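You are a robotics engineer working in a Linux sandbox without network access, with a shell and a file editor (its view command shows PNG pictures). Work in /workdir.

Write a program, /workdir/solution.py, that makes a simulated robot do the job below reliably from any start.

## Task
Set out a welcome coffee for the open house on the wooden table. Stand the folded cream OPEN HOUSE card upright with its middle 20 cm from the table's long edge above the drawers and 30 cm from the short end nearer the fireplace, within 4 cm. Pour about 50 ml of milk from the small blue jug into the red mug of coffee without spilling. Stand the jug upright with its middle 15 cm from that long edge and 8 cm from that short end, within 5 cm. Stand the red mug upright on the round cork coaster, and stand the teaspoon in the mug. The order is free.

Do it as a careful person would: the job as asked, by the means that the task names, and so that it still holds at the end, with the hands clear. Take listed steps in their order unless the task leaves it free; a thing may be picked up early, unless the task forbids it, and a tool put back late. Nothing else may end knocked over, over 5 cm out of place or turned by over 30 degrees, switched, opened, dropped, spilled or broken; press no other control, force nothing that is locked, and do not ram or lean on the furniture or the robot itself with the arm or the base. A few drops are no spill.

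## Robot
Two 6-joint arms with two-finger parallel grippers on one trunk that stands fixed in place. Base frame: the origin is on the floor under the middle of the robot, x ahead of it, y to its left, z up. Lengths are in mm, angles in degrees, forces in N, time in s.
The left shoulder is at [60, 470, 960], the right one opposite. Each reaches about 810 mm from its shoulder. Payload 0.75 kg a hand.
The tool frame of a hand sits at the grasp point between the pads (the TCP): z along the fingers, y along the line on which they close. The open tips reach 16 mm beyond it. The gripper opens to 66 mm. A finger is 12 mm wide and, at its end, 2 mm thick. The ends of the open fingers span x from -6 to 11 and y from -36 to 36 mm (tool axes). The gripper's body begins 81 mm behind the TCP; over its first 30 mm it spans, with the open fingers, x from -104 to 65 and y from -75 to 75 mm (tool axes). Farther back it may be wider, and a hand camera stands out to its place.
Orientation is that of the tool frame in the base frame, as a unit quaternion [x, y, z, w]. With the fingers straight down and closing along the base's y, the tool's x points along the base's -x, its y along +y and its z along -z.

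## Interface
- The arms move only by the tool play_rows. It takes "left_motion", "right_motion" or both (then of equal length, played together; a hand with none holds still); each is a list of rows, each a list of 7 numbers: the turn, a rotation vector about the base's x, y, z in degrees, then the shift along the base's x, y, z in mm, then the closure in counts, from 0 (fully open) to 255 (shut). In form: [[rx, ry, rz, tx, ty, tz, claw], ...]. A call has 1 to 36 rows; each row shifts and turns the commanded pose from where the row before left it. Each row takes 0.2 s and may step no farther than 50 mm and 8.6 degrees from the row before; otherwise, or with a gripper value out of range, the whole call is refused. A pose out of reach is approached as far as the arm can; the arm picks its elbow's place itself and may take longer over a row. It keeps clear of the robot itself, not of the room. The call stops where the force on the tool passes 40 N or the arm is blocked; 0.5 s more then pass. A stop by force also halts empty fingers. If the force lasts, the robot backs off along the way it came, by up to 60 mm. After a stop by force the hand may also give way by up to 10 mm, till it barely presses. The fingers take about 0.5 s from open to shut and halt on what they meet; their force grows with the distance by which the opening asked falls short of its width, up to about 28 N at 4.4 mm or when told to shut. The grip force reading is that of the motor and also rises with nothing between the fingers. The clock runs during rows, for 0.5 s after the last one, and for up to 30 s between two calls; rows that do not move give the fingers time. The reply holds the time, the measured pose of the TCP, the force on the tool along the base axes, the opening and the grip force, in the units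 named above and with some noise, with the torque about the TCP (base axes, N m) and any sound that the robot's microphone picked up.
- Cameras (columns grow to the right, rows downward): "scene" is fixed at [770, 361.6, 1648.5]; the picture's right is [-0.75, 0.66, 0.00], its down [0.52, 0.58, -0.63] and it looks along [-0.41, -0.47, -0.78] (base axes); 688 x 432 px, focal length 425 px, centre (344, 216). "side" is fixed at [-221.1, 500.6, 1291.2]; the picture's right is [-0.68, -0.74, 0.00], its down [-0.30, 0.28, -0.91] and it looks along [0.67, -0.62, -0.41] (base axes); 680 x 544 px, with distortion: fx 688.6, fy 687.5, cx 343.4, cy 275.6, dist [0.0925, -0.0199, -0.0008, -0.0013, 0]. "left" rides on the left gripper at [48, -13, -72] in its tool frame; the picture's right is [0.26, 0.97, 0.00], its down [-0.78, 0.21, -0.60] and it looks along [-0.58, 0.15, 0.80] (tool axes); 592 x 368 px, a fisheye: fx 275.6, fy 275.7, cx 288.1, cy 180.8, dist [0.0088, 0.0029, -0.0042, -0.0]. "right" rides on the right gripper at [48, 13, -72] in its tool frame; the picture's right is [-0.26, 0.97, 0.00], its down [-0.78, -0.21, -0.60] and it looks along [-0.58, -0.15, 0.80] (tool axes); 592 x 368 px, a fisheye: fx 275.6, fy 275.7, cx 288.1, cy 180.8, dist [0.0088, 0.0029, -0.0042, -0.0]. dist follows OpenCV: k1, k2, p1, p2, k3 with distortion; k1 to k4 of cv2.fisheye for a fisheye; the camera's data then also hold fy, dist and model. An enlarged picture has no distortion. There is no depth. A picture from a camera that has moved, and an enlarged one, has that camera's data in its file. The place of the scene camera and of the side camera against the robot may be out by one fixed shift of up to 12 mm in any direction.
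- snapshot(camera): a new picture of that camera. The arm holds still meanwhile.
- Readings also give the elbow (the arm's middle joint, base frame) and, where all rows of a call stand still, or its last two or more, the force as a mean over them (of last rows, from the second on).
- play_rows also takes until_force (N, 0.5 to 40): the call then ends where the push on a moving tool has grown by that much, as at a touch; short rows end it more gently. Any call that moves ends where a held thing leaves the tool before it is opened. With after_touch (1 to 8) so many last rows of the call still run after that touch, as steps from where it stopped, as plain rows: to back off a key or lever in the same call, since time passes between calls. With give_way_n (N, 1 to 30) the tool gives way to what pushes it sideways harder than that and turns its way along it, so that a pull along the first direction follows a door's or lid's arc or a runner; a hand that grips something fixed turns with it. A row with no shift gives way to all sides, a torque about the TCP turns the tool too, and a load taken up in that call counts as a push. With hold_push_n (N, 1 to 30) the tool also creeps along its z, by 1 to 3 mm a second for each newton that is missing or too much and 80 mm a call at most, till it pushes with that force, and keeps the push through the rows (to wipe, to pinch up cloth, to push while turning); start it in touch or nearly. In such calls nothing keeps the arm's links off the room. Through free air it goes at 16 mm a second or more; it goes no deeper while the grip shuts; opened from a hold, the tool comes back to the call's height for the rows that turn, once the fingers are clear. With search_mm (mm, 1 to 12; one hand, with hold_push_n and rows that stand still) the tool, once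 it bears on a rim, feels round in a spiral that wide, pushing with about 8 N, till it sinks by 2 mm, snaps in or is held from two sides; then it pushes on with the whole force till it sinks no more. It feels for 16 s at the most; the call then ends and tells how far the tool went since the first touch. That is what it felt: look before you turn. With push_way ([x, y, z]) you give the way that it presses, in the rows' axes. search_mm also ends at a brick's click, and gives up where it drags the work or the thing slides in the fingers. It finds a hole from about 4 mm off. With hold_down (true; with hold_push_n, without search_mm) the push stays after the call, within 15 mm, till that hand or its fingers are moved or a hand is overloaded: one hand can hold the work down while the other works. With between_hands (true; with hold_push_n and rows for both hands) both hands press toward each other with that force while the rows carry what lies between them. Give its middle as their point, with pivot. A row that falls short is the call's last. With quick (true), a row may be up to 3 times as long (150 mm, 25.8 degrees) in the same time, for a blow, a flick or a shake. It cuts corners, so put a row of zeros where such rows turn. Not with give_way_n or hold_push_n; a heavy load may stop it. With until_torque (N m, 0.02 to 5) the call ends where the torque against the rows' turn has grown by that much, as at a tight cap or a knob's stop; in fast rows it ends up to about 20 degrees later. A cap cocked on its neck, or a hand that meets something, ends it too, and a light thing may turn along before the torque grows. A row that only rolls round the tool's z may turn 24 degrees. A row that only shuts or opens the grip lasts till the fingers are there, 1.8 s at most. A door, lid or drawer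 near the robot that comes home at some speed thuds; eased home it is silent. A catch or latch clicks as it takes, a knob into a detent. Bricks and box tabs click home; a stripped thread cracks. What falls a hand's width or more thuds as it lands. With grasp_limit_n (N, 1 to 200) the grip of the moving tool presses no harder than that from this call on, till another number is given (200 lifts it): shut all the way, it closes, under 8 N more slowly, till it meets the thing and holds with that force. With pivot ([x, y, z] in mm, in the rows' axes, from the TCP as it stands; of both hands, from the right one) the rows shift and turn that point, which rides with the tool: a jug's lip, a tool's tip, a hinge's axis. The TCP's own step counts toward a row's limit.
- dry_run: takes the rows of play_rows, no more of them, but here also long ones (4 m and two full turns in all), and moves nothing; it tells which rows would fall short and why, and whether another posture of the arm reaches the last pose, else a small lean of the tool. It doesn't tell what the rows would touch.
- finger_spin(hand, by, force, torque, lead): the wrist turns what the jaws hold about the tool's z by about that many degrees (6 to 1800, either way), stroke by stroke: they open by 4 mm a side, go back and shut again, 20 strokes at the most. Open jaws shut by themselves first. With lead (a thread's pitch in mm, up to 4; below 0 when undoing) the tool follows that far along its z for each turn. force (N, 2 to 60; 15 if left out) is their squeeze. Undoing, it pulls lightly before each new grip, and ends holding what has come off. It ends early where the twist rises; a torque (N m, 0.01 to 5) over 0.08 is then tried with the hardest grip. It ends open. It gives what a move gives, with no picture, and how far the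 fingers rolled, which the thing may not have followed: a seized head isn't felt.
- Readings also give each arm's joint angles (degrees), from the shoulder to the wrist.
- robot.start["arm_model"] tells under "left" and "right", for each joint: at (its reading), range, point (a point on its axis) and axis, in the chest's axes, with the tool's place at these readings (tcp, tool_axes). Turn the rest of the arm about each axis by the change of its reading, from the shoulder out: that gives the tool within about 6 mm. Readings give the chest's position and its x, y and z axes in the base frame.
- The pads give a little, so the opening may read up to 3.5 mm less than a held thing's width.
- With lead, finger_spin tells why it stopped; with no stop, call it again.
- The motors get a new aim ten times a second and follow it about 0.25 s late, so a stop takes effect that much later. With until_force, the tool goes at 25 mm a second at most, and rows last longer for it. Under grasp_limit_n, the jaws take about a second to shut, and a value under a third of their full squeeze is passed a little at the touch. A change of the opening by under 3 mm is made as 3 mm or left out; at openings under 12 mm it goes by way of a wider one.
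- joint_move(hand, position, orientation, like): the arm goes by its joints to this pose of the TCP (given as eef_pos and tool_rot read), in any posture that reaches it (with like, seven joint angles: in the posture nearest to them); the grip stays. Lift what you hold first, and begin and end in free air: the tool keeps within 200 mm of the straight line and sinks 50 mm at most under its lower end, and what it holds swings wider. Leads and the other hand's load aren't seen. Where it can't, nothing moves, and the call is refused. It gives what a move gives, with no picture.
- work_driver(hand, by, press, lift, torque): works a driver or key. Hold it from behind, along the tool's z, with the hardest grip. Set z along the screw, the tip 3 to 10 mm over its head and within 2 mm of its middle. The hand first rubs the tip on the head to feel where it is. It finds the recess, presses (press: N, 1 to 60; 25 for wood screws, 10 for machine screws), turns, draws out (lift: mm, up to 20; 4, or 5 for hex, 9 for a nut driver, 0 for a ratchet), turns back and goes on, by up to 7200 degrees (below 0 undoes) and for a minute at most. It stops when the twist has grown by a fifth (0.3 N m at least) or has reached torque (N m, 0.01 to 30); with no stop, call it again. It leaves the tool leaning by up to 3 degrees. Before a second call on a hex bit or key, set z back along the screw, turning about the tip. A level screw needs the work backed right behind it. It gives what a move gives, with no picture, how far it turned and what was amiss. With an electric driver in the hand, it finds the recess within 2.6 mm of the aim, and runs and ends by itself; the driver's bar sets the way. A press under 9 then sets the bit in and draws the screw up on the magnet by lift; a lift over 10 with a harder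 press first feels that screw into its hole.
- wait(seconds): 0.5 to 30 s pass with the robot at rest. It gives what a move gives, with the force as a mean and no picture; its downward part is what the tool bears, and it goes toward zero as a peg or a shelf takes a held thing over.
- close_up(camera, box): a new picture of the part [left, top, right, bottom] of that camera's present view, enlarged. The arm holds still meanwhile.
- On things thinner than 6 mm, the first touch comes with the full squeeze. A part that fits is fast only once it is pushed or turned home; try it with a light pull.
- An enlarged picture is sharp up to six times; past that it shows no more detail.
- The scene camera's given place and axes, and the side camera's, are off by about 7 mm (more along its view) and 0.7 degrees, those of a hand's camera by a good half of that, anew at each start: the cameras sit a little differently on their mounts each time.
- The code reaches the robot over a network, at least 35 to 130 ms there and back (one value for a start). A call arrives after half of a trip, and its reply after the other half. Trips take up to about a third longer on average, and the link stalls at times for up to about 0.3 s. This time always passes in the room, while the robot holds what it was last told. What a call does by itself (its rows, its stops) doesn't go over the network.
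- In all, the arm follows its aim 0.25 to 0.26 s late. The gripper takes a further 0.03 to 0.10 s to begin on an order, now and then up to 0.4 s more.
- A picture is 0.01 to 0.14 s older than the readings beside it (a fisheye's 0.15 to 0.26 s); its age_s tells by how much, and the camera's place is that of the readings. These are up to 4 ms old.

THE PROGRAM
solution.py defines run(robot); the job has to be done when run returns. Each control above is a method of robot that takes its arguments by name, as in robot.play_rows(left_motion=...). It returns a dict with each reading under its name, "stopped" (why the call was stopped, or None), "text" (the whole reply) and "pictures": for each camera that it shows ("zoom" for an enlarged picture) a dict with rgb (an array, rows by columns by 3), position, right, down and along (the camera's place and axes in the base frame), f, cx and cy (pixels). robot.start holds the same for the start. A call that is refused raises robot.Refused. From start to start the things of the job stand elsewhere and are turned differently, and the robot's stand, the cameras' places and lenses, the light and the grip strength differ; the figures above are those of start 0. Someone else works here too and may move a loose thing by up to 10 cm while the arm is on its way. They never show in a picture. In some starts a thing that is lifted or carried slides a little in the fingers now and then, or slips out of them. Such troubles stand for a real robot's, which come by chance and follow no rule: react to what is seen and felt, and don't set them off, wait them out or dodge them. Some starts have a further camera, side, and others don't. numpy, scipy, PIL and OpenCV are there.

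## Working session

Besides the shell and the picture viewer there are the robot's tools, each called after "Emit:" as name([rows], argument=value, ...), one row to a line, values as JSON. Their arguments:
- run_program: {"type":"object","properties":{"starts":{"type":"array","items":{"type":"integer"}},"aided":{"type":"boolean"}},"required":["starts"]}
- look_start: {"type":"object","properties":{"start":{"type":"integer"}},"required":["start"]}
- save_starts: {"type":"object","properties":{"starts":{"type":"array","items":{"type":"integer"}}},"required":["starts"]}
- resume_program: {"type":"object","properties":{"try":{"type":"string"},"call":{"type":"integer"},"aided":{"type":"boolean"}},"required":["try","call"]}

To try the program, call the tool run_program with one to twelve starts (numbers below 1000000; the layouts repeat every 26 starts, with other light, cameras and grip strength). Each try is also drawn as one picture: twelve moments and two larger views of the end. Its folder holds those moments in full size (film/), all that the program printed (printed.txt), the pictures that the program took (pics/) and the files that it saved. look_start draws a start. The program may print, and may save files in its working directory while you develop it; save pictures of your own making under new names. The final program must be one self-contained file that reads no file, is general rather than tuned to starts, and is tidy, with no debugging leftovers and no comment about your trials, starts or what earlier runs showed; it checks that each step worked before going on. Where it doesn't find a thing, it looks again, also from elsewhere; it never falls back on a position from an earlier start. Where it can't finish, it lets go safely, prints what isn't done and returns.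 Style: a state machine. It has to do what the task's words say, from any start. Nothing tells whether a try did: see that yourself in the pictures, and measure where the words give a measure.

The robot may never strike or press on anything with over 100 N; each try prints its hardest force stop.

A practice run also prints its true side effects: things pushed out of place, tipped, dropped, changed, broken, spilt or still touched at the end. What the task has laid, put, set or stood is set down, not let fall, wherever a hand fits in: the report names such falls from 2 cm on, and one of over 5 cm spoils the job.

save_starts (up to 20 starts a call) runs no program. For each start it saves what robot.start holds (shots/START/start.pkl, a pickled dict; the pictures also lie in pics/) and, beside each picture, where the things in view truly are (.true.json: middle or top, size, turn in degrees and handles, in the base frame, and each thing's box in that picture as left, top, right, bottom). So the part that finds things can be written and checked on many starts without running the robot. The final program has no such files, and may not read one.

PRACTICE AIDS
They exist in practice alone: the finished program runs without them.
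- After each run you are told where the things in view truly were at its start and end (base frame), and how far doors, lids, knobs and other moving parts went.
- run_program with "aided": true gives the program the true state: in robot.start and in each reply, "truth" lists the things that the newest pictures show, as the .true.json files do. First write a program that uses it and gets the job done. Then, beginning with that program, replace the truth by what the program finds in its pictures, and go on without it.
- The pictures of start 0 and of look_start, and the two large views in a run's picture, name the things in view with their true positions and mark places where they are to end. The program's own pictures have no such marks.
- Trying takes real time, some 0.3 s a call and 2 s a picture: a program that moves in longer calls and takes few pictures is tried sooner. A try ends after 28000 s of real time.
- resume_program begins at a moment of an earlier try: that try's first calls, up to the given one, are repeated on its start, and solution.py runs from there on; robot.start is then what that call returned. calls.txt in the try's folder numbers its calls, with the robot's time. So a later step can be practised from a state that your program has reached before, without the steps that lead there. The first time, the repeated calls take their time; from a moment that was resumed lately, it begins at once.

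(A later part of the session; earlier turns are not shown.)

```bash
cd /workdir && cat src/60_plan.py src/65_grips.py
```

```text
# ----------------------------------------------------------------------------
# Planning: clearances, ways through the air and places to look from.
# ----------------------------------------------------------------------------

HOVER, LIFT = 60.0, 20.0
# Distances from other things that must be kept, and that are ample: as a rule, and for fine work.
MARGINS, FINE_MARGINS = (6, 22), (3, 11)


def shortfall(value, least, enough):
    """A cost that is zero for a value that is enough, and forbids one under the least."""
    return np.where(value < least, np.inf, (np.maximum(enough - value, 0) / (enough - least)) ** 2)


def cheapest(options, refine, limit):
    """The best (cost, result) that `refine` makes of (lower bound, option) pairs, of which it tries only a few."""
    best = np.inf, None
    for k, (bound, option) in enumerate(sorted(options, key=first)):
        if bound >= best[0] - 0.03 or k >= (limit if best[1] else 5 * limit):
            break
        best = min(best, refine(option), key=first)
    return best


def clearance(points, obstacles):
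    """The least distance of the points from the things."""
    least = 99.0
    for thing in obstacles:
        local = apply(inv(thing.T), points)
        near = local[((local - thing.shape.middle) ** 2).sum(-1) < (thing.shape.extent + 70) ** 2]
        if len(near):
            least = min(least, thing.shape.gap(near).min())
    return least


def hand_clearance(room, poses, opening, ignore=()):
    """The least distance of the hand in these poses from the things, the trunk and the table."""
    palm = np.vstack([apply(T, PALM_POINTS) for T in poses])
    points = np.vstack([palm] + [apply(T, finger_points(round(opening))) for T in poses])
    obstacles = [t for t in room.things.values() if t not in ignore] + [room.slab]
    return min(clearance(points, obstacles), palm[:, 2].min() - TABLE_Z - 10)


def swept(arm, path):
    """Points of the space that an arm takes up along a joint path."""
    return np.vstack([arm.kinematics.skeleton(q) for q in path])


def arm_clearance(arm, q, points):
    """About how far an arm in a posture is from the other one, which is given by points."""
    return cdist(arm.kinematics.skeleton(q), points).min() - 80


def path_clearance(room, arm, path, opening, load, hold, touching=()):
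    """The least distance from anything else along a joint path. `load` are the things that ride along, and
    `hold` is the pose in the room against which the hand holds them."""
    hands = [arm.tool(q) for q in path]
    gap = min(hand_clearance(room, hands, opening, load), arm_clearance(arm.other, arm.other.q, swept(arm, path[::2])))
    if load:
        cloud = apply(inv(hold), np.vstack([t.cloud for t in load]))
        others = [t for t in room.things.values() if t not in load and t not in touching] + [room.slab]
        gap = min(gap, clearance(np.vstack([apply(T, cloud) for T in hands]), others))
    return gap


def joint_line(a, b, spacing=3.0):
    return np.linspace(a, b, int(np.abs(b - a).max() / spacing) + 2)


def travel(room, arm, goal):
    """Take a hand that holds nothing that could spill through the air to a posture."""
    start, load = arm.q, room.riding_on(arm.hand)
    if np.isnan(goal).any():
        raise Trouble(f"the {arm.name} arm cannot reach its aim")
    lowest = np.vstack([finger_points(round(arm.opening))] + [apply(inv(arm.hand.T), t.cloud) for t in load])

    def room_on(path):
        height = min(apply(arm.tool(q), lowest)[:, 2].min() for q in path) - TABLE_Z
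        return min(height, path_clearance(room, arm, path, arm.opening, load, arm.hand.T))

    ways, at_start = [], room_on([start]) - 2
    enough = min(35, at_start, room_on([goal]) - 2)
    for up, down in sorted(itertools.product((0, 8, 18, 30), repeat=2), key=sum):
        corners = [start, start - [0, up, 0, 0, 0, 0], goal - [0, down, 0, 0, 0, 0], goal]
        path = np.vstack([joint_line(a, b) for a, b in zip(corners, corners[1:])])
        ways.append((room_on(path), path))
        if ways[-1][0] >= enough:
            break
    gap, path = max(ways, key=first)
    if gap < min(3, at_start):
        raise Trouble(f"the {arm.name} arm finds no free way")
    arm.follow(path, 200)


def rest_posture(room, arm):
    """A posture beside the table in which the arm hides least from the fixed cameras."""
    places = [t.at for t in room.things.values()] + [room.middle]
    spots = np.vstack([at + square_grid(60, 30) + 40 * UP for at in places])

    def hidden(q):
        cost = 0.002 * abs(q[0] + 10)
        for name, weight in zip(room.fixed, (1.0, 0.5)):
            lens = Picture(room.lenses[name], room.cameras[name])
            lens.hide(arm.kinematics.bodies(arm.tool(q), q, FULL_OPENING))
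            cost += weight * (1 - lens.read(lens.free, lens.project(spots)).mean())
        return cost

    return min((np.array([waist, shoulder, elbow, 0, 180 - shoulder - elbow, 0.0])
                for waist in (-34, -10, 12) for shoulder, elbow in ((-10, 92), (-32, 112))), key=hidden)


def viewpoints(arm, target, leeway, step=30):
    """Postures well over the table from which the hand's camera looks at a point, and the camera's places."""
    turns = np.array([pose(tool_axes(rot(tilt * heading(toward)) @ -UP, heading(roll))) for tilt, toward, roll
                      in itertools.product((5, 20, 35, 50), range(0, 360, step), range(0, 360, 30))])
    sight = unit([-0.4, 0, 0.9])
    hands = np.concatenate([shifted(turns @ pose(None, -distance * sight - arm.camera.local[:3, 3]), target)
                            for distance in (290, 340, 400, 470, 550, 650)])
    lowest = (hands[:, 2, :3] @ np.vstack([PALM_POINTS, [0, 0, 16]]).T).min(1) + hands[:, 2, 3]
    postures = arm.solve(hands)
    good = (arm.kinematics.leeway(postures) > leeway) & (lowest > TABLE_Z + 180) & (np.abs(postures[:, 3]) < 60)
    return postures[good], (hands[good] @ arm.camera.local)[:, :3, 3]


def unlike_views(arm, target, count):
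    """A few near viewpoints that differ as much as can be."""
    postures, eyes = viewpoints(arm, target, 20)
    if not len(postures):
        return []
    distances = np.linalg.norm(eyes - target, axis=1)
    postures = postures[distances < np.sort(distances)[:80].max() + 1]
    chosen = [arm.q]
    while len(chosen) <= count:
        gaps = np.linalg.norm((postures[:, None] - chosen) * [2, 2, 2, 1.5, 1.5, 0.6], axis=-1)
        chosen.append(postures[gaps[:, 0].argmin() if len(chosen) == 1 else gaps[:, 1:].min(1).argmax()])
    return sorted(chosen[1:], key=lambda q: q[5])


def wall_in_sight(mug_at, eye, screens):
    """The share of the mug's far wall, at the height of the drink, that is seen from a place past convex screens."""
    wall = np.array([MUG_BORE * heading(bearing(eye - mug_at) + a) + 64 * UP for a in range(116, 245, 8)])
    sight = eye - mug_at - wall
    seen = np.linalg.norm((wall + sight * (MUG.height - wall[:, 2:]) / sight[:, 2:])[:, :2], axis=1) < MUG_BORE - 3
    axes = tool_axes(mug_at - eye, UP)

    def flat(points):
        view = (points - eye) @ axes
        return (view[:, :2] / np.maximum(view[:, 2:], 1) * length(eye - mug_at)).astype(np.float32)

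    spots = flat(mug_at + wall).tolist()
    for screen in screens:
        hull = cv2.convexHull(flat(screen))
        seen &= [cv2.pointPolygonTest(hull, spot, True) < -3 for spot in spots]
    return seen.mean()


def lookout(room, arm, busy, screens, shunned):
    """The posture from which an arm best sees the level in the mug past `screens`, clear of the points `busy`
    that the other arm sweeps, and from another side than the bearings in `shunned`."""
    mug = room.things["mug"]
    options = []
    for q, eye in zip(*viewpoints(arm, mug.at + 80 * UP, 10, step=15)):
        coarse = length(eye - mug.at) / 400 / max(length(unit(eye - mug.at)[:2]), 0.1)
        tried = sum(abs(wrap(bearing(eye - mug.at) - side)) < 20 for side in shunned)
        options.append((0.3 * coarse + 3 * (1 - wall_in_sight(mug.at, eye, screens)) + tried + abs(q[3]) / 300, q))

    def refine(option):
        cost, q = option
        return cost + shortfall(arm_clearance(arm, q, busy), 20, 45), [q]

    _, found = cheapest([(cost, (cost, q)) for cost, q in options], refine, len(options))
    return found[0] if found else arm.q


def reach_cost(arm, hands):
    """Plans made before a grasp keep some leeway for the thing to shift in the fingers."""
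    return shortfall(arm.leeway(hands), 1.5 if arm.load else 3, 20)


def access_cost(arm, hands):
    """What it costs in nearness to the arm's limits to take or leave a thing with the hand in these poses."""
    return np.max([reach_cost(arm, T) for T in (hands, backed(hands, HOVER), shifted(hands, LIFT * UP))], axis=0)


def approach_cost(room, hand, grip, ignore):
    """What it costs in nearness to things for the open hand to come to a pose, or to leave it."""
    gap = hand_clearance(room, [backed(hand, d) for d in (0, 20, 40, HOVER)], grip.opening, ignore)
    return shortfall(gap, *grip.margins)


def sweep_cost(room, arm, thing, grip, poses, touching, margins=MARGINS):
    """What it costs in nearness to things and to the arm's limits to move a held thing through poses."""
    path = arm.straight([T @ grip.held for T in poses], leeway=1, spacing=20)
    if path is None:
        return np.inf
    gap = path_clearance(room, arm, path, grip.opening, room.riding_on(thing), thing.T @ grip.held, touching)
    return shortfall(gap, *margins) + shortfall(arm.kinematics.leeway(path).min(), 1, 18)


def carry_way(room, arm, thing, grip, start, end):
    """The cheapest way for an upright thing, as low over the table as it can be: (cost, poses)."""
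    aside = np.cross(unit((end - start)[:3, 3] * [1, 1, 0]), UP)
    # A wide turn may have to go the long way round, for the wrist's sake.
    spins = (0, 180) if abs(wrap(yaw_of(end) - yaw_of(start))) > 60 else (0,)
    options = []

    def raised(T, height):
        return shifted(T, UP * max(0, TABLE_Z + height - apply(T, thing.shape.cloud)[:, 2].min()))

    for height in (LIFT, 35, 75, 120):
        a, b = raised(start, height), raised(end, height)
        for detour, spin in itertools.product((0, 45, -45, 90, -90, 140, -140), spins):
            middle = shifted(blend(a, b, 0.5) @ pose(rot_z(spin)), aside * detour)
            beyond = room.beyond_free_area(middle[:3, 3]) * (detour != 0)
            if beyond < 1.5 * height:
                cost = (height - LIFT) / 30 + abs(detour) / 250 + beyond / 100 + spin / 900
                options.append((cost, (cost, [a, middle, b] + [end] * int(b[2, 3] > end[2, 3] + 2))))

    def refine(option):
        cost, poses = option
        return cost + sweep_cost(room, arm, thing, grip, poses, [room.things.get("coaster")]), poses

    return cheapest(options, refine, len(options))


class Aim:
    """What is to be done with a held thing: a choice of moves, each a row of its poses with a cost. It is let go
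    after the move unless another aim follows. Without `level` it may take any way to the move's beginning."""

    def __init__(self, moves, costs, touching=(), margins=MARGINS, level=True, then=None):
        self.moves, self.costs = np.asarray(moves), np.asarray(costs, float)
        self.touching, self.margins, self.level, self.then = touching, margins, level, then

    def bounds(self, arm, held):
        """A lower bound on the cost of each move, for each of many poses of the hand on the thing."""
        hands = self.moves @ held[:, None, None]
        reach = reach_cost(arm, hands).max(-1)
        if self.then:
            return self.costs + reach + self.then.bounds(arm, held).min(1, keepdims=True)
        return self.costs + np.maximum(reach, reach_cost(arm, backed(hands[:, :, -1], HOVER)))

    def plan(self, room, arm, thing, grip, start, limit=8):
        """Choose a move and the way to it: (cost, (index of the move, way))."""
        costs = self.bounds(arm, grip.held[None])[0]
        if self.level:
            costs = costs + np.abs(wrap(yaw_of(self.moves[:, 0]) - yaw_of(start))) / 400

        def refine(k):
            move = self.moves[k]
            cost, way = costs[k] + sweep_cost(room, arm, thing, grip, move, self.touching, self.margins), None
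            if cost < np.inf and self.then:
                counted = self.then.bounds(arm, grip.held[None]).min()
                cost += self.then.plan(room, arm, thing, grip, move[0], 2)[0] - counted
            elif cost < np.inf:
                cost += approach_cost(room, move[-1] @ grip.held, grip, room.riding_on(thing))
            if cost < np.inf and self.level:
                extra, way = carry_way(room, arm, thing, grip, start, move[0])
                cost += extra
            return cost, (k, way)

        return cheapest(zip(costs, itertools.count()), refine, limit)


def plan_pick(room, thing, grips, aim, limit=8):
    """Choose an arm and a grip that also suit the aim: (cost, (arm, grip, index of the move, way))."""
    options = []
    for arm in room.arms:
        costs = access_cost(arm, thing.T @ np.array([grip.T for grip in grips]))
        for grip, cost in zip(grips, costs):
            if cost < np.inf:
                cost += grip.cost + approach_cost(room, thing.T @ grip.T, grip, [thing])
            if cost < np.inf:
                options.append((cost + aim.bounds(arm, grip.held[None]).min(), (cost, arm, grip)))

    def refine(option):
        cost, arm, grip = option
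        extra, choice = aim.plan(room, arm, thing, grip, thing.T @ grip.T @ inv(grip.held), 3)
        return cost + extra, choice and (arm, grip, *choice)

    return cheapest(options, refine, limit)


def prospects(room, poses, grips, aim):
    """A lower bound on the cost of picking a thing up in each of the poses and going on to the aim."""
    hands, held = np.array([grip.T for grip in grips]), np.array([grip.held for grip in grips])
    own = np.array([grip.cost for grip in grips])
    costs = [access_cost(arm, poses[:, None] @ hands) + own + aim.bounds(arm, held).min(1) for arm in room.arms]
    return np.min(costs, axis=(0, 2))


# ----------------------------------------------------------------------------
# Where the things are held, and the moves that are made with them.
# ----------------------------------------------------------------------------

# The hand's pose in the thing's frame as it closes and once it holds, the opening before the grasp,
# the range of openings that hold, the limit of the squeeze, a cost, and the margins to other things.
Grip = collections.namedtuple("Grip", "T held opening widths force cost margins", defaults=[MARGINS])
FINGER_TIPS = np.array([3.2, 0, 16])


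def tips_apart(A, B):
    """How far the finger tips are apart in two poses of the hand."""
    return length(apply(A, FINGER_TIPS) - apply(B, FINGER_TIPS))


def pinch(point, slant, side, at=FINGER_TIPS):
    """The hand closing along y and leaning toward x, with the spot `at` of its fingers on a point."""
    R = tool_axes(rot_y(slant) @ -UP, np.array([side, 0.0, 0]))
    return pose(R, point - R @ at)


def rim_grips(radius, height, turns, slants, sag):
    """One finger inside a vessel and one outside, at these bearings from its handle. Once it is lifted,
    the vessel's far side sinks by the angle `sag`."""
    grips = []
    for turn, slant, side in itertools.product(turns, slants, (1, -1)):
        tips = pose(rot_z(turn + 90)) @ pose(None, [0, -radius, height])
        hand = pinch([-0.18 * slant, 0, 0], slant, side)
        grips.append(Grip(tips @ hand, tips @ pose(rot_x(sag)) @ hand, 26, (2, 9), 200, abs(slant) / 80))
    return grips


def mug_grips(level):
    return rim_grips(37, max(74, level + 7), range(50, 311, 20), (0, 15, -15, 30, -30), 1.6)


def jug_grips():
    return rim_grips(28.3, 74, (40, -40), (0, 10, -10, 20, -20), -2.8)


def card_grips():
    """Gently, over the ridge. A hand that comes a little from the side tips the card into line with itself."""
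    def hand(slant, roll, side):
        return pose(rot_x(roll), [0, 0, 37]) @ pinch([0, 0, -3], slant, side)

    grips = []
    for slant, roll, side in itertools.product((0, 15, -15, 28, -28, 40, -40, 50, -50), (0, 10, -10, 20, -20), (1, -1)):
        cost = (slant / 70) ** 2 + abs(roll) / 20
        grips.append(Grip(hand(slant, roll, side), hand(slant, roll / 5, side), 40, (3, 30), 7, cost))
    return grips


def spoon_grips():
    """With the tips down on the table, best near the end of the handle. Where room is short they open less."""
    grips = []
    for x, slant, side in itertools.product((98, 106, 88, 72, 55), (34, 28, 20, 10, 0), (1, -1)):
        T = pinch([x, 0, 0], slant, side, (8.1 if side > 0 else -1.7, 0, 16))
        cost = abs(slant - 20) / 60 + abs(x - 98) / 25
        grips.append(Grip(T, T, 23, (2.5, 13), 200, cost, FINE_MARGINS))
        grips.append(Grip(T, T, 15, (2.5, 13), 200, cost + 0.5, (1.5, 11)))
    return grips


def setting(room, name, poses, costs, support=None):
    """The aim of standing a thing in one of the poses, which cost more the nearer they are to other things."""
    thing = room.things[name]
    others = [t for t in room.things.values() if t is not support and not t.rides_on(thing)]
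    clouds = np.vstack([t.cloud for t in others] + [np.zeros((1, 3))])
    trials = [Thing(SHAPES[name], T) for T in poses]
    gaps = np.array([min(clearance(trial.cloud, others), clearance(clouds, [trial])) for trial in trials])
    moves = [[shifted(T, LIFT * UP), T] for T in poses]
    return Aim(moves, costs + shortfall(gaps, *MARGINS), touching=list(room.things.values()), level=name != "spoon")


def dipping(room):
    """The aim of lowering the spoon through the middle of the mug's mouth, best leaning toward the mug's handle."""
    mug, moves, costs = room.things["mug"], [], []
    for turn, slope in itertools.product(range(0, 360, 10), (26, 16)):
        centred = mug.T @ spoon_in_mug(turn, slope, 0)
        moves.append([shifted(centred, 112 * UP), shifted(centred, 55 * UP), mug.T @ spoon_in_mug(turn, slope, 24)])
        costs.append(abs(wrap(turn)) / 200 + (26 - slope) / 20)
    return Aim(moves, costs, touching=[mug], margins=FINE_MARGINS, level=False)


SIDES, TILTS = np.arange(0, 360, 10), (0, 15, 30, 45, 60, 75, 88)


def tilted_jug(mug_at, side, tilt):
    """The jug's pose when it is tilted over a mug, coming from the bearing `side`."""
    R = rot_z(side) @ rot_y(-tilt)
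    out = np.interp(tilt, (0, 15, 30, 60), (54, 35, 19, 17))
    above = np.interp(tilt, (0, 15, 30, 45, 60), (24, 32, 38, 20, 15))
    return pose(R, mug_at + out * heading(side) + (MUG.height + above) * UP - R @ JUG_LIP)


def beside_cost(turns):
    """What it costs to bring the jug to a side of the mug that is so many degrees from its handle or the spoon."""
    return 4 * shortfall(np.abs(wrap(turns)), -1, 110)


def pouring(mug_at, costs, then):
    """The aim of tilting the jug over the mug from one of the sides."""
    moves = [[tilted_jug(mug_at, side, tilt) for tilt in TILTS] for side in SIDES]
    return Aim(moves, costs, margins=FINE_MARGINS, then=then)


def pouring_screens(arm, jug, held, mug):
    """The convex bodies that may hide the inside of the mug while the jug is in this pose."""
    body = apply(jug, JUG.body[0].points[::2, ::3].reshape(-1, 3))
    return [body[body[:, 2] > mug.at[2] + MUG.height - 5]] + arm.kinematics.bodies(jug @ held, arm.solve(jug @ held), 4)
```

```bash
cd /workdir && cat dev/hooks.py | head -120; cat dev/show.sh; dev/show.sh 028_start297 160 240 | cut -c1-220 | head -150
```

```text
# ======================= development hooks (never in the final program) =======================
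import pickle, time, traceback, os
np.set_printoptions(precision=1, suppress=True, linewidth=220)
NAMES={'jug':'milk jug','mug':'mug','card':'open house sign','coaster':'coaster','spoon':'teaspoon'}
class H: n=0; t=0.0; truth={}; log=None; calls=[]; job=None; dumps=True; record=True; out='.'; cpu=0; stop=None
def say(*a):
    if H.log is None: H.log=open(H.out+'/log.txt','w')
    print('[%3d %5.0f]'%(H.n,H.t),*a,file=H.log,flush=True)
def true_pose(n,t):
    c=np.array(t['centre']); y=t['yaw']
    if n=='mug': c=c-18.6*heading(y)
    if n=='jug': c=c-18.9*heading(y)
    if n=='spoon': c=c+48*heading(y); y+=180
    return standing(c,y,t['foot_top_z'][0])
def draw(pic,things,mask=True):
    im=np.clip(pic.rgb[:,:,::-1],0,255).astype(np.uint8).copy()
    if mask: im[pic.free<0.5]=im[pic.free<0.5]*0.85+[25,0,25]
    for t in things:
        for k,p,n in t.outline(pic.eye):
            u=np.round(pic.project(p)).astype(int); ok=(u>=0).all(1)&(u[:,0]<im.shape[1])&(u[:,1]<im.shape[0])
            im[u[ok,1],u[ok,0]]=(0,255,0)
    return im
def dump(pics,things,tag=''):
    if not H.dumps or not pics: return
    ims=[draw(p,things) for p in pics]; h=max(i.shape[0] for i in ims)
    cv2.imwrite(H.out+'/v%03d%s.jpg'%(H.n,tag),np.hstack([np.pad(i,((0,h-i.shape[0]),(0,0),(0,0))) for i in ims]))
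def errs(room):
    out=''
    for n,t in room.things.items():
        if NAMES[n] in H.truth and t.parent is room.table:
            T=true_pose(n,H.truth[NAMES[n]]); out+=' %s(%.0f %.0f %.0f)'%(n[:3],*(t.at-T[:3,3])[:2],wrap((t.yaw-bearing(T[:3,0]))*360/max(t.shape.turns,1))*t.shape.turns/360)
    return out
def _pack(reply):
    r={k:v for k,v in reply.items() if k!='pictures'}
    r['pictures']={c:{**d,'rgb':cv2.imencode('.png',np.asarray(d['rgb'],np.uint8),[cv2.IMWRITE_PNG_COMPRESSION,1])[1]} for c,d in (reply.get('pictures') or {}).items()}
    return r
def _rec(x):
    with open('calls.pkl','ab') as f: pickle.dump(x,f)
class _Spy:
    def __init__(s,robot):
        s._r=robot; s.start=robot.start; s.Refused=robot.Refused
        if H.record: _rec(('start',{},_pack(robot.start)))
        s._see(robot.start)
    def _see(s,reply):
        H.t=reply.get('t',H.t)
        for t in reply.get('truth') or []:
            if 'centre' in t: H.truth[t['name']]=t
    def __getattr__(s,control):
        def call(**a):
            try: reply=getattr(s._r,control)(**a)
            except s.Refused as e:
                H.record and _rec((control,a,str(e))); say('REFUSED',control,e); raise
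            H.n+=1; s._see(reply)
            if H.record: _rec((control,a,_pack(reply)))
            extra=[k for k in reply if 'sound' in k or 'heard' in k]
            if reply.get('stopped') or extra or 'out of reach' in reply['text']: say('REPLY',control,reply.get('stopped'),[(k,reply[k]) for k in extra],reply['text'][:200] if 'out of reach' in reply['text'] else '')
            return reply
        return call
def _wrap(owner,name):
    old=getattr(owner,name) if owner is not None else globals()[name]
    def deco(f):
        @functools.wraps(old)
        def new(*a,**k): return f(old,*a,**k)
        if owner is None: globals()[name]=new
        else: setattr(owner,name,new)
    return deco
def _state(old,job):
    e=job.errand; say('==',old.__name__,e.name if e else '','cpu %.0f'%(time.process_time()-H.cpu))
    try: return old(job)
    except Trouble as t: say('TROUBLE',t); raise
for _n in 'survey inspect search find_table choose check post_lookout approach grasp lift carry pour straighten lower put_down release withdraw recover sink finish report'.split():
    if hasattr(Job,_n): _wrap(Job,_n)(_state)
@_wrap(None,'adjust')
def _(old,belief,pictures,things,*a,**k):
    cov,shares=old(belief,pictures,things,*a,**k); H.shares=dict(zip(things,shares)); return cov,shares
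@_wrap(Room,'fit')
def _(old,room,pictures):
    cov,v=old(room,pictures)
    say('  fit',' '.join('%s%s:%s'%(n[:3],{True:'+',False:'!',None:'?'}[v[n]],','.join('%.1f/%.1f'%tuple(x) for x in H.shares[room.things[n]].sum(0))) for n in v)); return cov,v
@_wrap(Room,'observe')
def _(old,room,arms,*a,**k):
    before={n:t.local for n,t in room.things.items()}
    pics=old(room,arms,*a,**k); dump(pics,room.things.values())
    held=''.join(' HELD %s slid %s lean %.1f low %.1f w %.1f'%(n,twist_between(before[n],t.local),lean(t.T),t.cloud[:,2].min()-TABLE_Z,arm.opening) for n,t in room.things.items() for arm in room.arms if t.parent is arm.hand)
    e=H.job.errand
    if held and e: held+=' tips %.1f'%tips_apart(e.hold,e.grip.held)
    say('  obs',''.join(a.name[0] for a in arms),errs(room),'hand',*[a.hand.value for a in arms],held,'missing %s'%room.missing if room.missing else ''); return pics
@_wrap(Room,'seek')
def _(old,room,name,pictures):
    t=room.things[name]; T=t.T; s0=sum(agreement(p,t,np.zeros((1,6)))[0] for p in pictures); r=old(room,name,pictures)
    say('  seek',name,r,'%.2f -> %.2f'%(s0,sum(agreement(p,t,np.zeros((1,6)))[0] for p in pictures)),twist_between(T,t.T),'lean %.1f z %.1f'%(lean(t.T),t.at[2]-TABLE_Z)); return r
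@_wrap(Room,'seek_spoon_in_mug')
def _(old,room,pictures):
    old(room,pictures); s=room.things.get('spoon')
    if s is not None and s.shape is DIPPED_SPOON:
        say('  dipped turn %.0f slope %.0f'%(bearing(s.local[:3,0]),90-lean(s.local)),np.array([100*handle_shows(p,s.T[None])[0] for p in pictures]),'spoon' in room.sighted)
@_wrap(Room,'calibrate_mount')
def _(old,room,arm,pictures):
    r=old(room,arm,pictures); say('  mount',arm.name,r,arm.camera.value,list(H.shares.values())[0][...,0].ravel()); return r
@_wrap(None,'find_corner')
def _(old,pictures,inside,blockers):
    t0=time.process_time(); score,T=old(pictures,inside,blockers); out=''
    if T is not None:
        out='at %s yaw %.1f'%(T[:2,3],yaw_of(T))
        c=H.job.room.things.get('coaster')
        if c: out+=' coaster at %s'%(apply(inv(T),c.at)[:2]*[1,-1])
    say('  corner %.2f'%score,out,'%d pictures %.0f s'%(len(pictures),time.process_time()-t0)); return score,T
@_wrap(None,'waterline')
def _(old,picture,mug,blockers):
    s=old(picture,mug,blockers); H.lev.append((picture,s)); return s
@_wrap(Room,'level')
def _(old,room,arm,low,high):
    H.lev=[]; level=None
    try: level=old(room,arm,low,high); return level
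    finally:
        say('  level',level and round(level,2),'in %.1f..%.1f'%(low,high),' '.join('%.1f:%.2f'%(LEVELS[s.argmax()],s.max()) for p,s in H.lev),'tilt %.1f'%H.job.milk.tilt); dump([p for p,s in H.lev],[],'lev')
@_wrap(Job,'next_errand')
def _(old,job,waiting):
#!/bin/bash
# show.sh dir from to : compact log
awk -v a=${2:-0} -v b=${3:-99999} '{n=substr($0,2)+0; if(n>=a&&n<=b)print}' /workdir/runs/$1/log.txt | grep -v "${4:-^$}" | sed 's/ hand \(\[[^]]*\] *\)*/ /; s/ lead \[[^]]*\]//; s/  */ /g; s/\[ /[/g; s/ \]/]/g' | cut -c1-210
[160 255] go 2 calls, off [-0.1 0.2 0. 0.4 0.3 0.2]
[163 256] fit car+:0.5/0.8,0.8/1.3 coa+:1.0/1.0 jug+:0.9/1.0,1.0/1.0 mug+:0.9/1.2,1.0/1.0,0.9/1.0
[163 256] obs r 
[169 264] go 6 calls, off [-0. -0.2 -0. 0.4 -0.3 -0.1]
[172 265] fit car!:0.3/0.6,0.4/1.2 coa+:1.0/1.0 jug+:0.9/1.0,1.0/1.0 mug+:0.8/1.1,1.0/1.0,0.9/1.0
[173 265] seek card True 0.38 -> 0.40 [-0. -0.1 9.3 -0. -8. -0.1] lean 0.0 z 0.0
[174 265] fit car+:0.3/0.8,0.2/0.3 coa+:1.0/1.0 jug+:0.9/1.0,1.0/1.0 mug+:0.7/1.1,0.9/1.0,0.8/1.0
[174 265] obs r 
[176 271] go 2 calls, off [-0.1 0. 0.1 -0.9 -0.2 -0.5]
[176 271] == grasp card cpu 46
[177 274] fingers (0, 7) -> 17.7
[177 274] == lift card cpu 46
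[179 277] go 2 calls, off [0.4 -0.3 0.3 0.9 0.7 1.1]
[182 278] fit car+:0.4/0.5,0.4/0.4 coa+:1.0/1.0 jug+:0.9/1.0,1.0/1.0 mug+:0.9/1.2,0.9/1.0,0.9/1.0
[182 278] obs r HELD card slid [-4.3 3.5 -0.6 -0.7 -0.8 -4.2] lean 5.8 low 23.6 w 17.7 tips 6.1 
[182 278] == carry card cpu 47
[184 282] go 2 calls, off [-0.2 0.1 0.1 -1. -1.4 -0.5]
[187 283] fit car+:0.4/0.5,0.4/0.5 coa+:1.0/1.0 jug+:0.9/1.0,1.0/1.0 mug+:0.8/1.0,1.0/1.0,0.0/0.0
[187 283] obs r HELD card slid [0.1 -1.4 0.3 0.6 -0.2 -1.3] lean 2.0 low 21.7 w 17.7 tips 6.6 
[188 286] REPLY play_rows stopped in row 7 (right hand): the held thing left the tool; the commanded pose is now the measured one [] 
[188 286] TROUBLE the right arm was stopped: stopped in row 7 (right hand): the held thing left the tool; the commanded pose is now the measured one
[188 286] == recover card cpu 47
[192 288] fit car+:0.2/0.3,0.1/0.3 coa+:1.2/1.2 jug+:0.9/1.0,1.0/1.0 mug+:0.0/0.2,0.3/0.3,0.0/0.0
[192 288] obs r HELD card slid [1. 0.2 -0. 0.1 1.5 1.6] lean 0.7 low 18.9 w 6.1 tips 4.5 
[192 288] == carry card cpu 47
[194 291] go 2 calls, off [-0.2 0.4 0. -0.2 -0. -0.6]
[197 292] fit car+:0.2/0.3,0.1/0.2 coa+:0.9/0.9 jug+:0.8/0.9,1.0/1.0 mug+:0.0/0.1,0.3/0.3,0.0/0.0
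[197 292] obs r HELD card slid [-0.3 0.2 -0. 0. 0.1 1.] lean 0.9 low 18.2 w 6.1 tips 3.7 
[199 294] go 2 calls, off [0.1 -0.1 -0.2 -0.2 0.1 0.5]
[202 295] fit car+:0.2/0.3,0.0/0.2 coa+:0.8/0.8 jug+:0.8/0.9,1.0/1.0 mug?:0.0/0.1,0.2/0.2,0.0/0.0
[202 295] obs r HELD card slid [-0.4 0.1 -0.1 0. 0.1 1.1] lean 0.4 low 18.7 w 6.1 tips 3.0 
[202 295] == lower card cpu 48
[208 303] go 6 calls, off [0. -0. -0.3 1. -0.4 0.6]
[219 316] go 11 calls, off [0.2 -1.1 0.2 3.2 1.2 8.9]
[220 318] REPLY play_rows stopped in row 8 (right hand): the force on the tool passed its limit at 46 N (the readings are from after the stop); the commanded pose is now the measured one [] 
[220 318] TROUBLE the right arm was stopped: stopped in row 8 (right hand): the force on the tool passed its limit at 46 N (the readings are from after the stop); the commanded pose is now the measured one
[220 318] == recover card cpu 48
[224 320] fit car+:0.2/0.3,0.0/0.2 coa+:0.6/0.6 jug+:0.8/0.9,1.0/1.0 mug+:0.0/0.2,0.3/0.3,0.0/0.0
[224 320] obs r HELD card slid [0.1 0.5 -0.1 -0. -0.3 -0.7] lean 1.0 low 14.9 w 7.0 tips 3.8 
[224 320] == carry card cpu 48
[225 322] REPLY play_rows stopped in row 4 (right hand): the held thing left the tool; the commanded pose is now the measured one [] 
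[225 322] TROUBLE the right arm was stopped: stopped in row 4 (right hand): the held thing left the tool; the commanded pose is now the measured one
[225 322] == recover card cpu 49
[225 322] == release card cpu 49
[227 324] fingers (40, 7) -> 40.0
[227 324] == withdraw card cpu 49
[228 327] go 1 calls, off [0.3 0. 0.1 -0.8 1.7 2.3]
[231 328] fit car!:0.2/0.8,0.4/1.3 coa+:0.6/0.6 jug+:0.5/0.6,1.0/1.0 mug?:0.0/0.0,0.0/0.0,0.0/0.0
[232 328] seek card True 0.26 -> 0.67 [0. -0. 2.8 -32. -8. -0.] lean 0.0 z 0.0
[233 328] fit car+:0.4/0.6,0.9/1.2 coa+:0.6/0.6 jug+:0.5/0.6,1.0/1.0 mug?:0.0/0.0,0.0/0.0,0.0/0.0
[233 328] obs r 
[233 328] == inspect card cpu 50
[235 333] fit car+:0.0/0.0,0.6/0.9 coa+:1.0/1.0 jug+:0.9/1.0,1.0/1.0 mug+:0.7/1.0,1.0/1.0,0.8/1.0
[235 333] obs 
[235 333] == choose cpu 51
[235 333] errand mug right aim lean 0 at [-15.7 -33.7 90.] leeway 48 move 17 1 s
[235 333] == approach mug cpu 51
[236 335] fingers (26,) -> 26.1
[240 340] fit car+:0.9/1.0,0.6/0.9 coa+:1.3/1.3 jug+:0.9/1.1,1.8/1.9 mug+:1.4/1.8,1.6/1.6,1.6/2.0
[240 340] obs r 
```

```bash
cd /workdir && for f in runs/02[2-8]_start*/log.txt; do grep -H -A8 "REPLY.*left the tool" $f | grep -E "REPLY|HELD|== (release|carry|put_down|lower|straighten|recover)|fingers" | cut -c1-200 | sed 's/; the commanded.*//; s/ hand \(\[[^]]*\] *\)*/ /; s/  */ /g'; done; sed -n 120,200p dev/hooks.py
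```

```text
runs/022_start54/log.txt:[237 377] REPLY play_rows stopped in row 11 (left hand): the held thing left the tool
runs/022_start54/log.txt-[237 377] == recover card cpu 78
runs/022_start54/log.txt-[237 377] == release card cpu 78
runs/022_start54/log.txt-[239 380] fingers (40, 7) -> 40.1
runs/023_start222/log.txt:[334 574] REPLY play_rows stopped in row 8 (left hand): the held thing left the tool
runs/023_start222/log.txt-[334 574] == recover card cpu 136
runs/023_start222/log.txt-[334 574] == release card cpu 136
runs/023_start222/log.txt-[336 577] fingers (40, 7) -> 40.0
runs/023_start225/log.txt:[105 202] REPLY play_rows stopped in row 7 (left hand): the held thing left the tool
runs/023_start225/log.txt-[105 202] == recover spoon cpu 52
runs/023_start225/log.txt-[105 202] == release spoon cpu 52
runs/023_start225/log.txt-[107 204] fingers (23, 200) -> 23.0
runs/023_start225/log.txt:[409 559] REPLY play_rows stopped in row 7 (left hand): the held thing left the tool
runs/023_start225/log.txt-[409 559] == recover card cpu 134
runs/023_start225/log.txt-[409 559] == release card cpu 134
runs/023_start225/log.txt-[411 561] fingers (40, 7) -> 40.0
runs/023_start52/log.txt:[253 460] REPLY play_rows stopped in row 5 (right hand): the held thing left the tool
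runs/023_start52/log.txt-[253 460] == recover card cpu 108
runs/023_start52/log.txt-[253 460] == release card cpu 108
runs/023_start52/log.txt-[255 463] fingers (40, 7) -> 40.1
runs/024_start269/log.txt:[123 187] REPLY play_rows stopped in row 5 (left hand): the held thing left the tool
runs/024_start269/log.txt-[123 187] == recover spoon cpu 54
runs/024_start269/log.txt-[123 187] == release spoon cpu 54
runs/024_start269/log.txt-[125 189] fingers (23, 200) -> 23.0
runs/024_start269/log.txt:[346 434] REPLY play_rows stopped in row 29 (left hand): the held thing left the tool
runs/024_start269/log.txt-[346 434] == recover mug cpu 77
runs/024_start269/log.txt-[346 434] == release mug cpu 77
runs/024_start269/log.txt-[348 436] fingers (26, 200) -> 26.0
runs/026_start264/log.txt:[107 175] REPLY play_rows stopped in row 6 (left hand): the held thing left the tool
runs/026_start264/log.txt-[107 175] == recover spoon cpu 48
runs/026_start264/log.txt-[107 175] == release spoon cpu 48
runs/026_start264/log.txt-[109 177] fingers (23, 200) -> 23.2
runs/026_start284/log.txt:[303 404] REPLY play_rows stopped in row 3 (left hand): the held thing left the tool
runs/026_start284/log.txt-[303 404] == recover mug cpu 96
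runs/027_start272/log.txt:[178 293] REPLY play_rows stopped in row 7 (left hand): the held thing left the tool
runs/027_start272/log.txt-[178 293] == recover card cpu 110
runs/027_start272/log.txt-[178 293] == release card cpu 110
runs/027_start272/log.txt-[180 295] fingers (40, 7) -> 40.0
runs/027_start273/log.txt:[171 275] REPLY play_rows stopped in row 12 (left hand): the held thing left the tool
runs/027_start273/log.txt-[171 275] == recover card cpu 87
runs/027_start273/log.txt-[171 275] == release card cpu 87
runs/027_start273/log.txt:[172 276] REPLY joint_move stopped (left hand): the held thing left the tool
runs/027_start273/log.txt-[173 277] fingers (40, 7) -> 39.9
runs/027_start282/log.txt:[117 216] REPLY play_rows stopped in row 5 (left hand): the held thing left the tool
runs/027_start282/log.txt-[117 216] == recover spoon cpu 77
runs/027_start282/log.txt-[117 216] == release spoon cpu 77
runs/027_start282/log.txt-[119 218] fingers (23, 200) -> 23.0
runs/027_start286/log.txt:[165 352] REPLY play_rows stopped in row 8 (left hand): the held thing left the tool
runs/027_start286/log.txt-[165 352] == recover mug cpu 102
runs/027_start286/log.txt-[165 352] == release mug cpu 102
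runs/027_start286/log.txt-[167 354] fingers (26, 200) -> 26.0
runs/027_start286/log.txt:[288 536] REPLY play_rows stopped in row 7 (right hand): the held thing left the tool
runs/027_start286/log.txt-[288 536] == recover card cpu 153
runs/027_start286/log.txt-[295 538] obs r HELD card slid [-10.2 0. 5.6 8. 10.2 12.3] lean 5.0 low -1.4 w 4.1 tips 16.2 
runs/027_start286/log.txt-[295 538] == carry card cpu 154
runs/027_start286/log.txt-[295 538] == put_down card cpu 154
runs/027_start291/log.txt:[313 464] REPLY play_rows stopped in row 9 (left hand): the held thing left the tool
runs/027_start291/log.txt-[313 464] == recover card cpu 137
runs/027_start291/log.txt-[318 466] obs l HELD card slid [ 4.5 0.6 9.4 1.3 1.6 18.9] lean 7.8 low 0.8 w 2.7 tips 19.6 
runs/027_start291/log.txt-[318 466] == carry card cpu 137
runs/027_start291/log.txt-[318 466] == put_down card cpu 137
runs/028_start274/log.txt:[225 395] REPLY play_rows stopped in row 10 (right hand): the held thing left the tool
runs/028_start274/log.txt-[225 395] == recover card cpu 70
runs/028_start274/log.txt-[225 395] == release card cpu 70
runs/028_start274/log.txt-[227 398] fingers (40, 7) -> 39.9
runs/028_start274/log.txt:[267 461] REPLY play_rows stopped in row 1 (left hand): the held thing left the tool
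runs/028_start274/log.txt-[267 461] == recover card cpu 80
runs/028_start274/log.txt-[267 461] == release card cpu 80
runs/028_start274/log.txt-[269 463] fingers (40, 7) -> 39.9
runs/028_start297/log.txt:[188 286] REPLY play_rows stopped in row 7 (right hand): the held thing left the tool
runs/028_start297/log.txt-[188 286] == recover card cpu 47
runs/028_start297/log.txt-[192 288] obs r HELD card slid [ 1. 0.2 -0. 0.1 1.5 1.6] lean 0.7 low 18.9 w 6.1 tips 4.5 
runs/028_start297/log.txt-[192 288] == carry card cpu 47
runs/028_start297/log.txt-[197 292] obs r HELD card slid [-0.3 0.2 -0. 0. 0.1 1. ] lean 0.9 low 18.2 w 6.1 tips 3.7 
runs/028_start297/log.txt:[225 322] REPLY play_rows stopped in row 4 (right hand): the held thing left the tool
runs/028_start297/log.txt-[225 322] == recover card cpu 49
runs/028_start297/log.txt-[225 322] == release card cpu 49
runs/028_start297/log.txt-[227 324] fingers (40, 7) -> 40.0
def _(old,job,waiting):
    t0=time.process_time(); e=old(job,waiting)
    if e: say('  errand',e.name,e.arm.name,e.aim.func.__name__,'hand lean %.0f'%(180-lean(e.grip.T)),'at',e.grip.T[:3,3],'leeway %.0f'%e.arm.leeway(e.thing.T@e.grip.T),'move',e.move,'%.0f s'%(time.process_time()-t0))
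    return e
@_wrap(Job,'__init__')
def _(old,job,robot):
    H.job=job; old(job,robot)
@_wrap(Arm,'set_fingers')
def _(old,arm,*a,**k):
    old(arm,*a,**k); say('  fingers',a,'->',arm.opening)
@_wrap(Arm,'go')
def _(old,arm,poses,*a,**k):
    n=H.n; old(arm,poses,*a,**k); say('  go %d calls, off'%(H.n-n),twist_between(poses[-1],arm.hand.T),'lead',arm.lead[:,1:3].T.ravel())
@_wrap(None,'run')
def _(old,robot):
    H.cpu=time.process_time()
    try: old(_Spy(robot))
    except Exception as e:
        if type(e).__name__!='Halt': say('CRASH',traceback.format_exc())
        raise
    finally:
        job=H.job
        if job and job.room.corner is not None:
            say('END poured %.1f'%job.milk.poured,' '.join('%s%s'%(n,job.room.measures(t.at)) for n,t in job.room.things.items()))
```

```bash
cd /workdir && for f in runs/02[4-8]_start*/log.txt; do echo -n "$f: "; grep -E "== grasp|fingers \(0|HELD" $f | awk '/== grasp/{printf " | %s", $(NF-2)} /fingers/{printf " g%s", $NF} /HELD/{for(i=1;i<=NF;i++) if($i=="w") {if ($(i+1)!=last) printf " %s", $(i+1); last=$(i+1)}}'; echo; done | cut -c1-260
```

```text
runs/024_start266/log.txt:  | spoon g8.3 8.3 | card g19.7 19.5 19.4 | mug g4.0 4.0 | jug g5.0 5.0 4.8 5.0 4.8
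runs/024_start268/log.txt:  | spoon g7.9 7.9 | mug g5.0 5.0 | card g19.7 19.7 | mug g5.0 5.0 | jug g4.3 4.3 4.1 3.8
runs/024_start269/log.txt:  | spoon g7.7 7.7 | spoon g0.0 | spoon g7.8 7.8 7.7 | card g19.2 19.2 19.0 | mug g5.1 4.8
runs/024_start278/log.txt:  | spoon g8.0 8.0 | card g16.1 14.3 | mug g4.5 4.9 | jug g4.5 4.5 4.9 4.5
runs/024_start280/log.txt:  | spoon g8.1 8.1 | card g17.9 17.9 | mug g5.0 5.0 | jug g4.5 4.5
runs/024_start281/log.txt:  | spoon g8.2 8.0 | card g22.0 20.5 20.2 | mug g5.2 5.2 | jug g4.8 4.8
runs/025_start269/log.txt: 
runs/026_start261/log.txt:  | spoon g7.9 7.9 | mug g5.0 5.0 | card g19.5 19.1 | mug g4.6 4.6 | jug g4.6
runs/026_start263/log.txt:  | spoon g8.1 8.1 | card g18.8 18.8 18.5 | mug g5.3 5.0 | jug g4.5 4.5
runs/026_start264/log.txt:  | spoon g8.4 8.4 | spoon g8.4 | mug g5.3 5.3 | card g20.5 20.5 20.1 | jug g4.6 4.6
runs/026_start267/log.txt:  | spoon g8.2 8.2 | card g17.2 17.2 16.8 | mug g5.0 5.0 | jug g4.6 4.6
runs/026_start269/log.txt:  | spoon g7.8 7.8 8.2 | mug g5.3 5.1 | mug g4.9 4.9 | card g20.2 18.9 18.5 | card g18.2 18.2 18.0 | mug g5.1 5.1 | jug g4.4 3.9 | jug g4.4 4.4
runs/026_start283/log.txt:  | spoon g7.9 8.2 | card g19.0 19.0 18.7 | mug g4.3 4.3 | jug g4.6 4.6 4.3
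runs/026_start284/log.txt:  | spoon g8.1 8.1 | mug g3.7 3.7 | card g18.9 18.9 | mug g5.0 5.0 | jug g5.0 4.7
runs/026_start285/log.txt:  | spoon g8.2 8.2 | mug g5.2 5.2 | card g16.9 16.9 16.8 16.6 | jug g4.6 4.6
runs/027_start272/log.txt:  | spoon g8.4 8.4 | card g20.1 18.9 | card g19.5 19.5 19.2 | mug g4.7 5.0 4.7 | jug g4.7 4.0
runs/027_start273/log.txt:  | spoon g8.1 8.1 | card g18.3 17.1 | card g18.6 18.6 | mug g4.8 4.8 | jug g4.8 4.5 3.9 4.2
runs/027_start275/log.txt:  | spoon g8.0 8.0 | card g17.1 12.5 | mug g4.9 4.9 | jug g4.6 4.6 3.8 4.2 3.8
runs/027_start282/log.txt:  | spoon g7.9 7.9 | spoon g7.0 7.0 6.7 | mug g5.0 5.0 | card g17.0 15.4 | mug g5.0 5.0 | jug g4.6 4.6 4.3
runs/027_start286/log.txt:  | spoon g8.0 8.0 | mug g5.6 5.5 | mug g5.3 5.2 5.3 5.2 | card g19.2 4.1 3.8 | card g13.4 10.1 9.8 | card g25.1 25.1 25.0 | mug g5.3 5.3 5.0 | jug g4.6 4.6 4.3 4.2 4.0 3.8
runs/027_start288/log.txt:  | spoon g8.3 8.3 8.2 | mug g3.8 3.9 3.6 | card g19.4 15.9 15.7 | mug g4.2 4.2 | jug g4.7 4.7 4.2 3.9 4.0
runs/027_start291/log.txt:  | spoon g8.0 8.0 | mug g3.6 3.6 | card g17.5 17.5 | card g20.3 20.1 2.7 | mug g5.1 5.1 | jug g4.6 4.4 4.0
runs/027_start296/log.txt:  | spoon g8.0 8.0 | mug g5.2 5.2 | mug g4.8 4.8 | card g18.4 18.4 | card g19.2 19.2 | mug g4.8 4.8 | jug g4.4 4.4
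runs/028_start274/log.txt:  | spoon g7.9 7.9 | mug g5.6 5.3 5.0 | card g19.5 15.2 | card g17.2 15.8 | card g15.2 15.2 | jug g4.6 4.6 4.0 | jug g4.6 4.6
runs/028_start276/log.txt:  | spoon g7.9 7.9 | mug g5.0 5.0 | mug g5.0 4.7 | card g23.4 23.4 | card g21.6 21.2 20.9 | mug g5.0 5.0 | jug g4.7 4.7 4.3
runs/028_start277/log.txt:  | spoon g8.2 8.2 | mug g4.6 4.8 | card g18.5 18.5 18.3 | card g15.8 15.8 16.0 16.6 16.8 | mug g3.8 4.0 3.8 4.0 3.8 | jug g4.6 4.6 4.4
runs/028_start279/log.txt:  | spoon g8.1 8.1 | card g20.7 13.7 13.4 | card g19.3 19.3 19.0 | mug g4.8 4.8 | jug g4.8 4.5
runs/028_start296/log.txt:  | spoon g8.0 8.0 | mug g5.2 5.2 | mug g4.4 4.8 | card g16.0 16.0 | card g18.8 18.8 | mug g5.2 5.2 | jug g4.8 4.4
runs/028_start297/log.txt:  | spoon g8.1 8.1 | card g17.7 17.7 6.1 7.0 | mug g4.3 4.3 3.5 | jug g4.6 4.6 4.1 3.8
```

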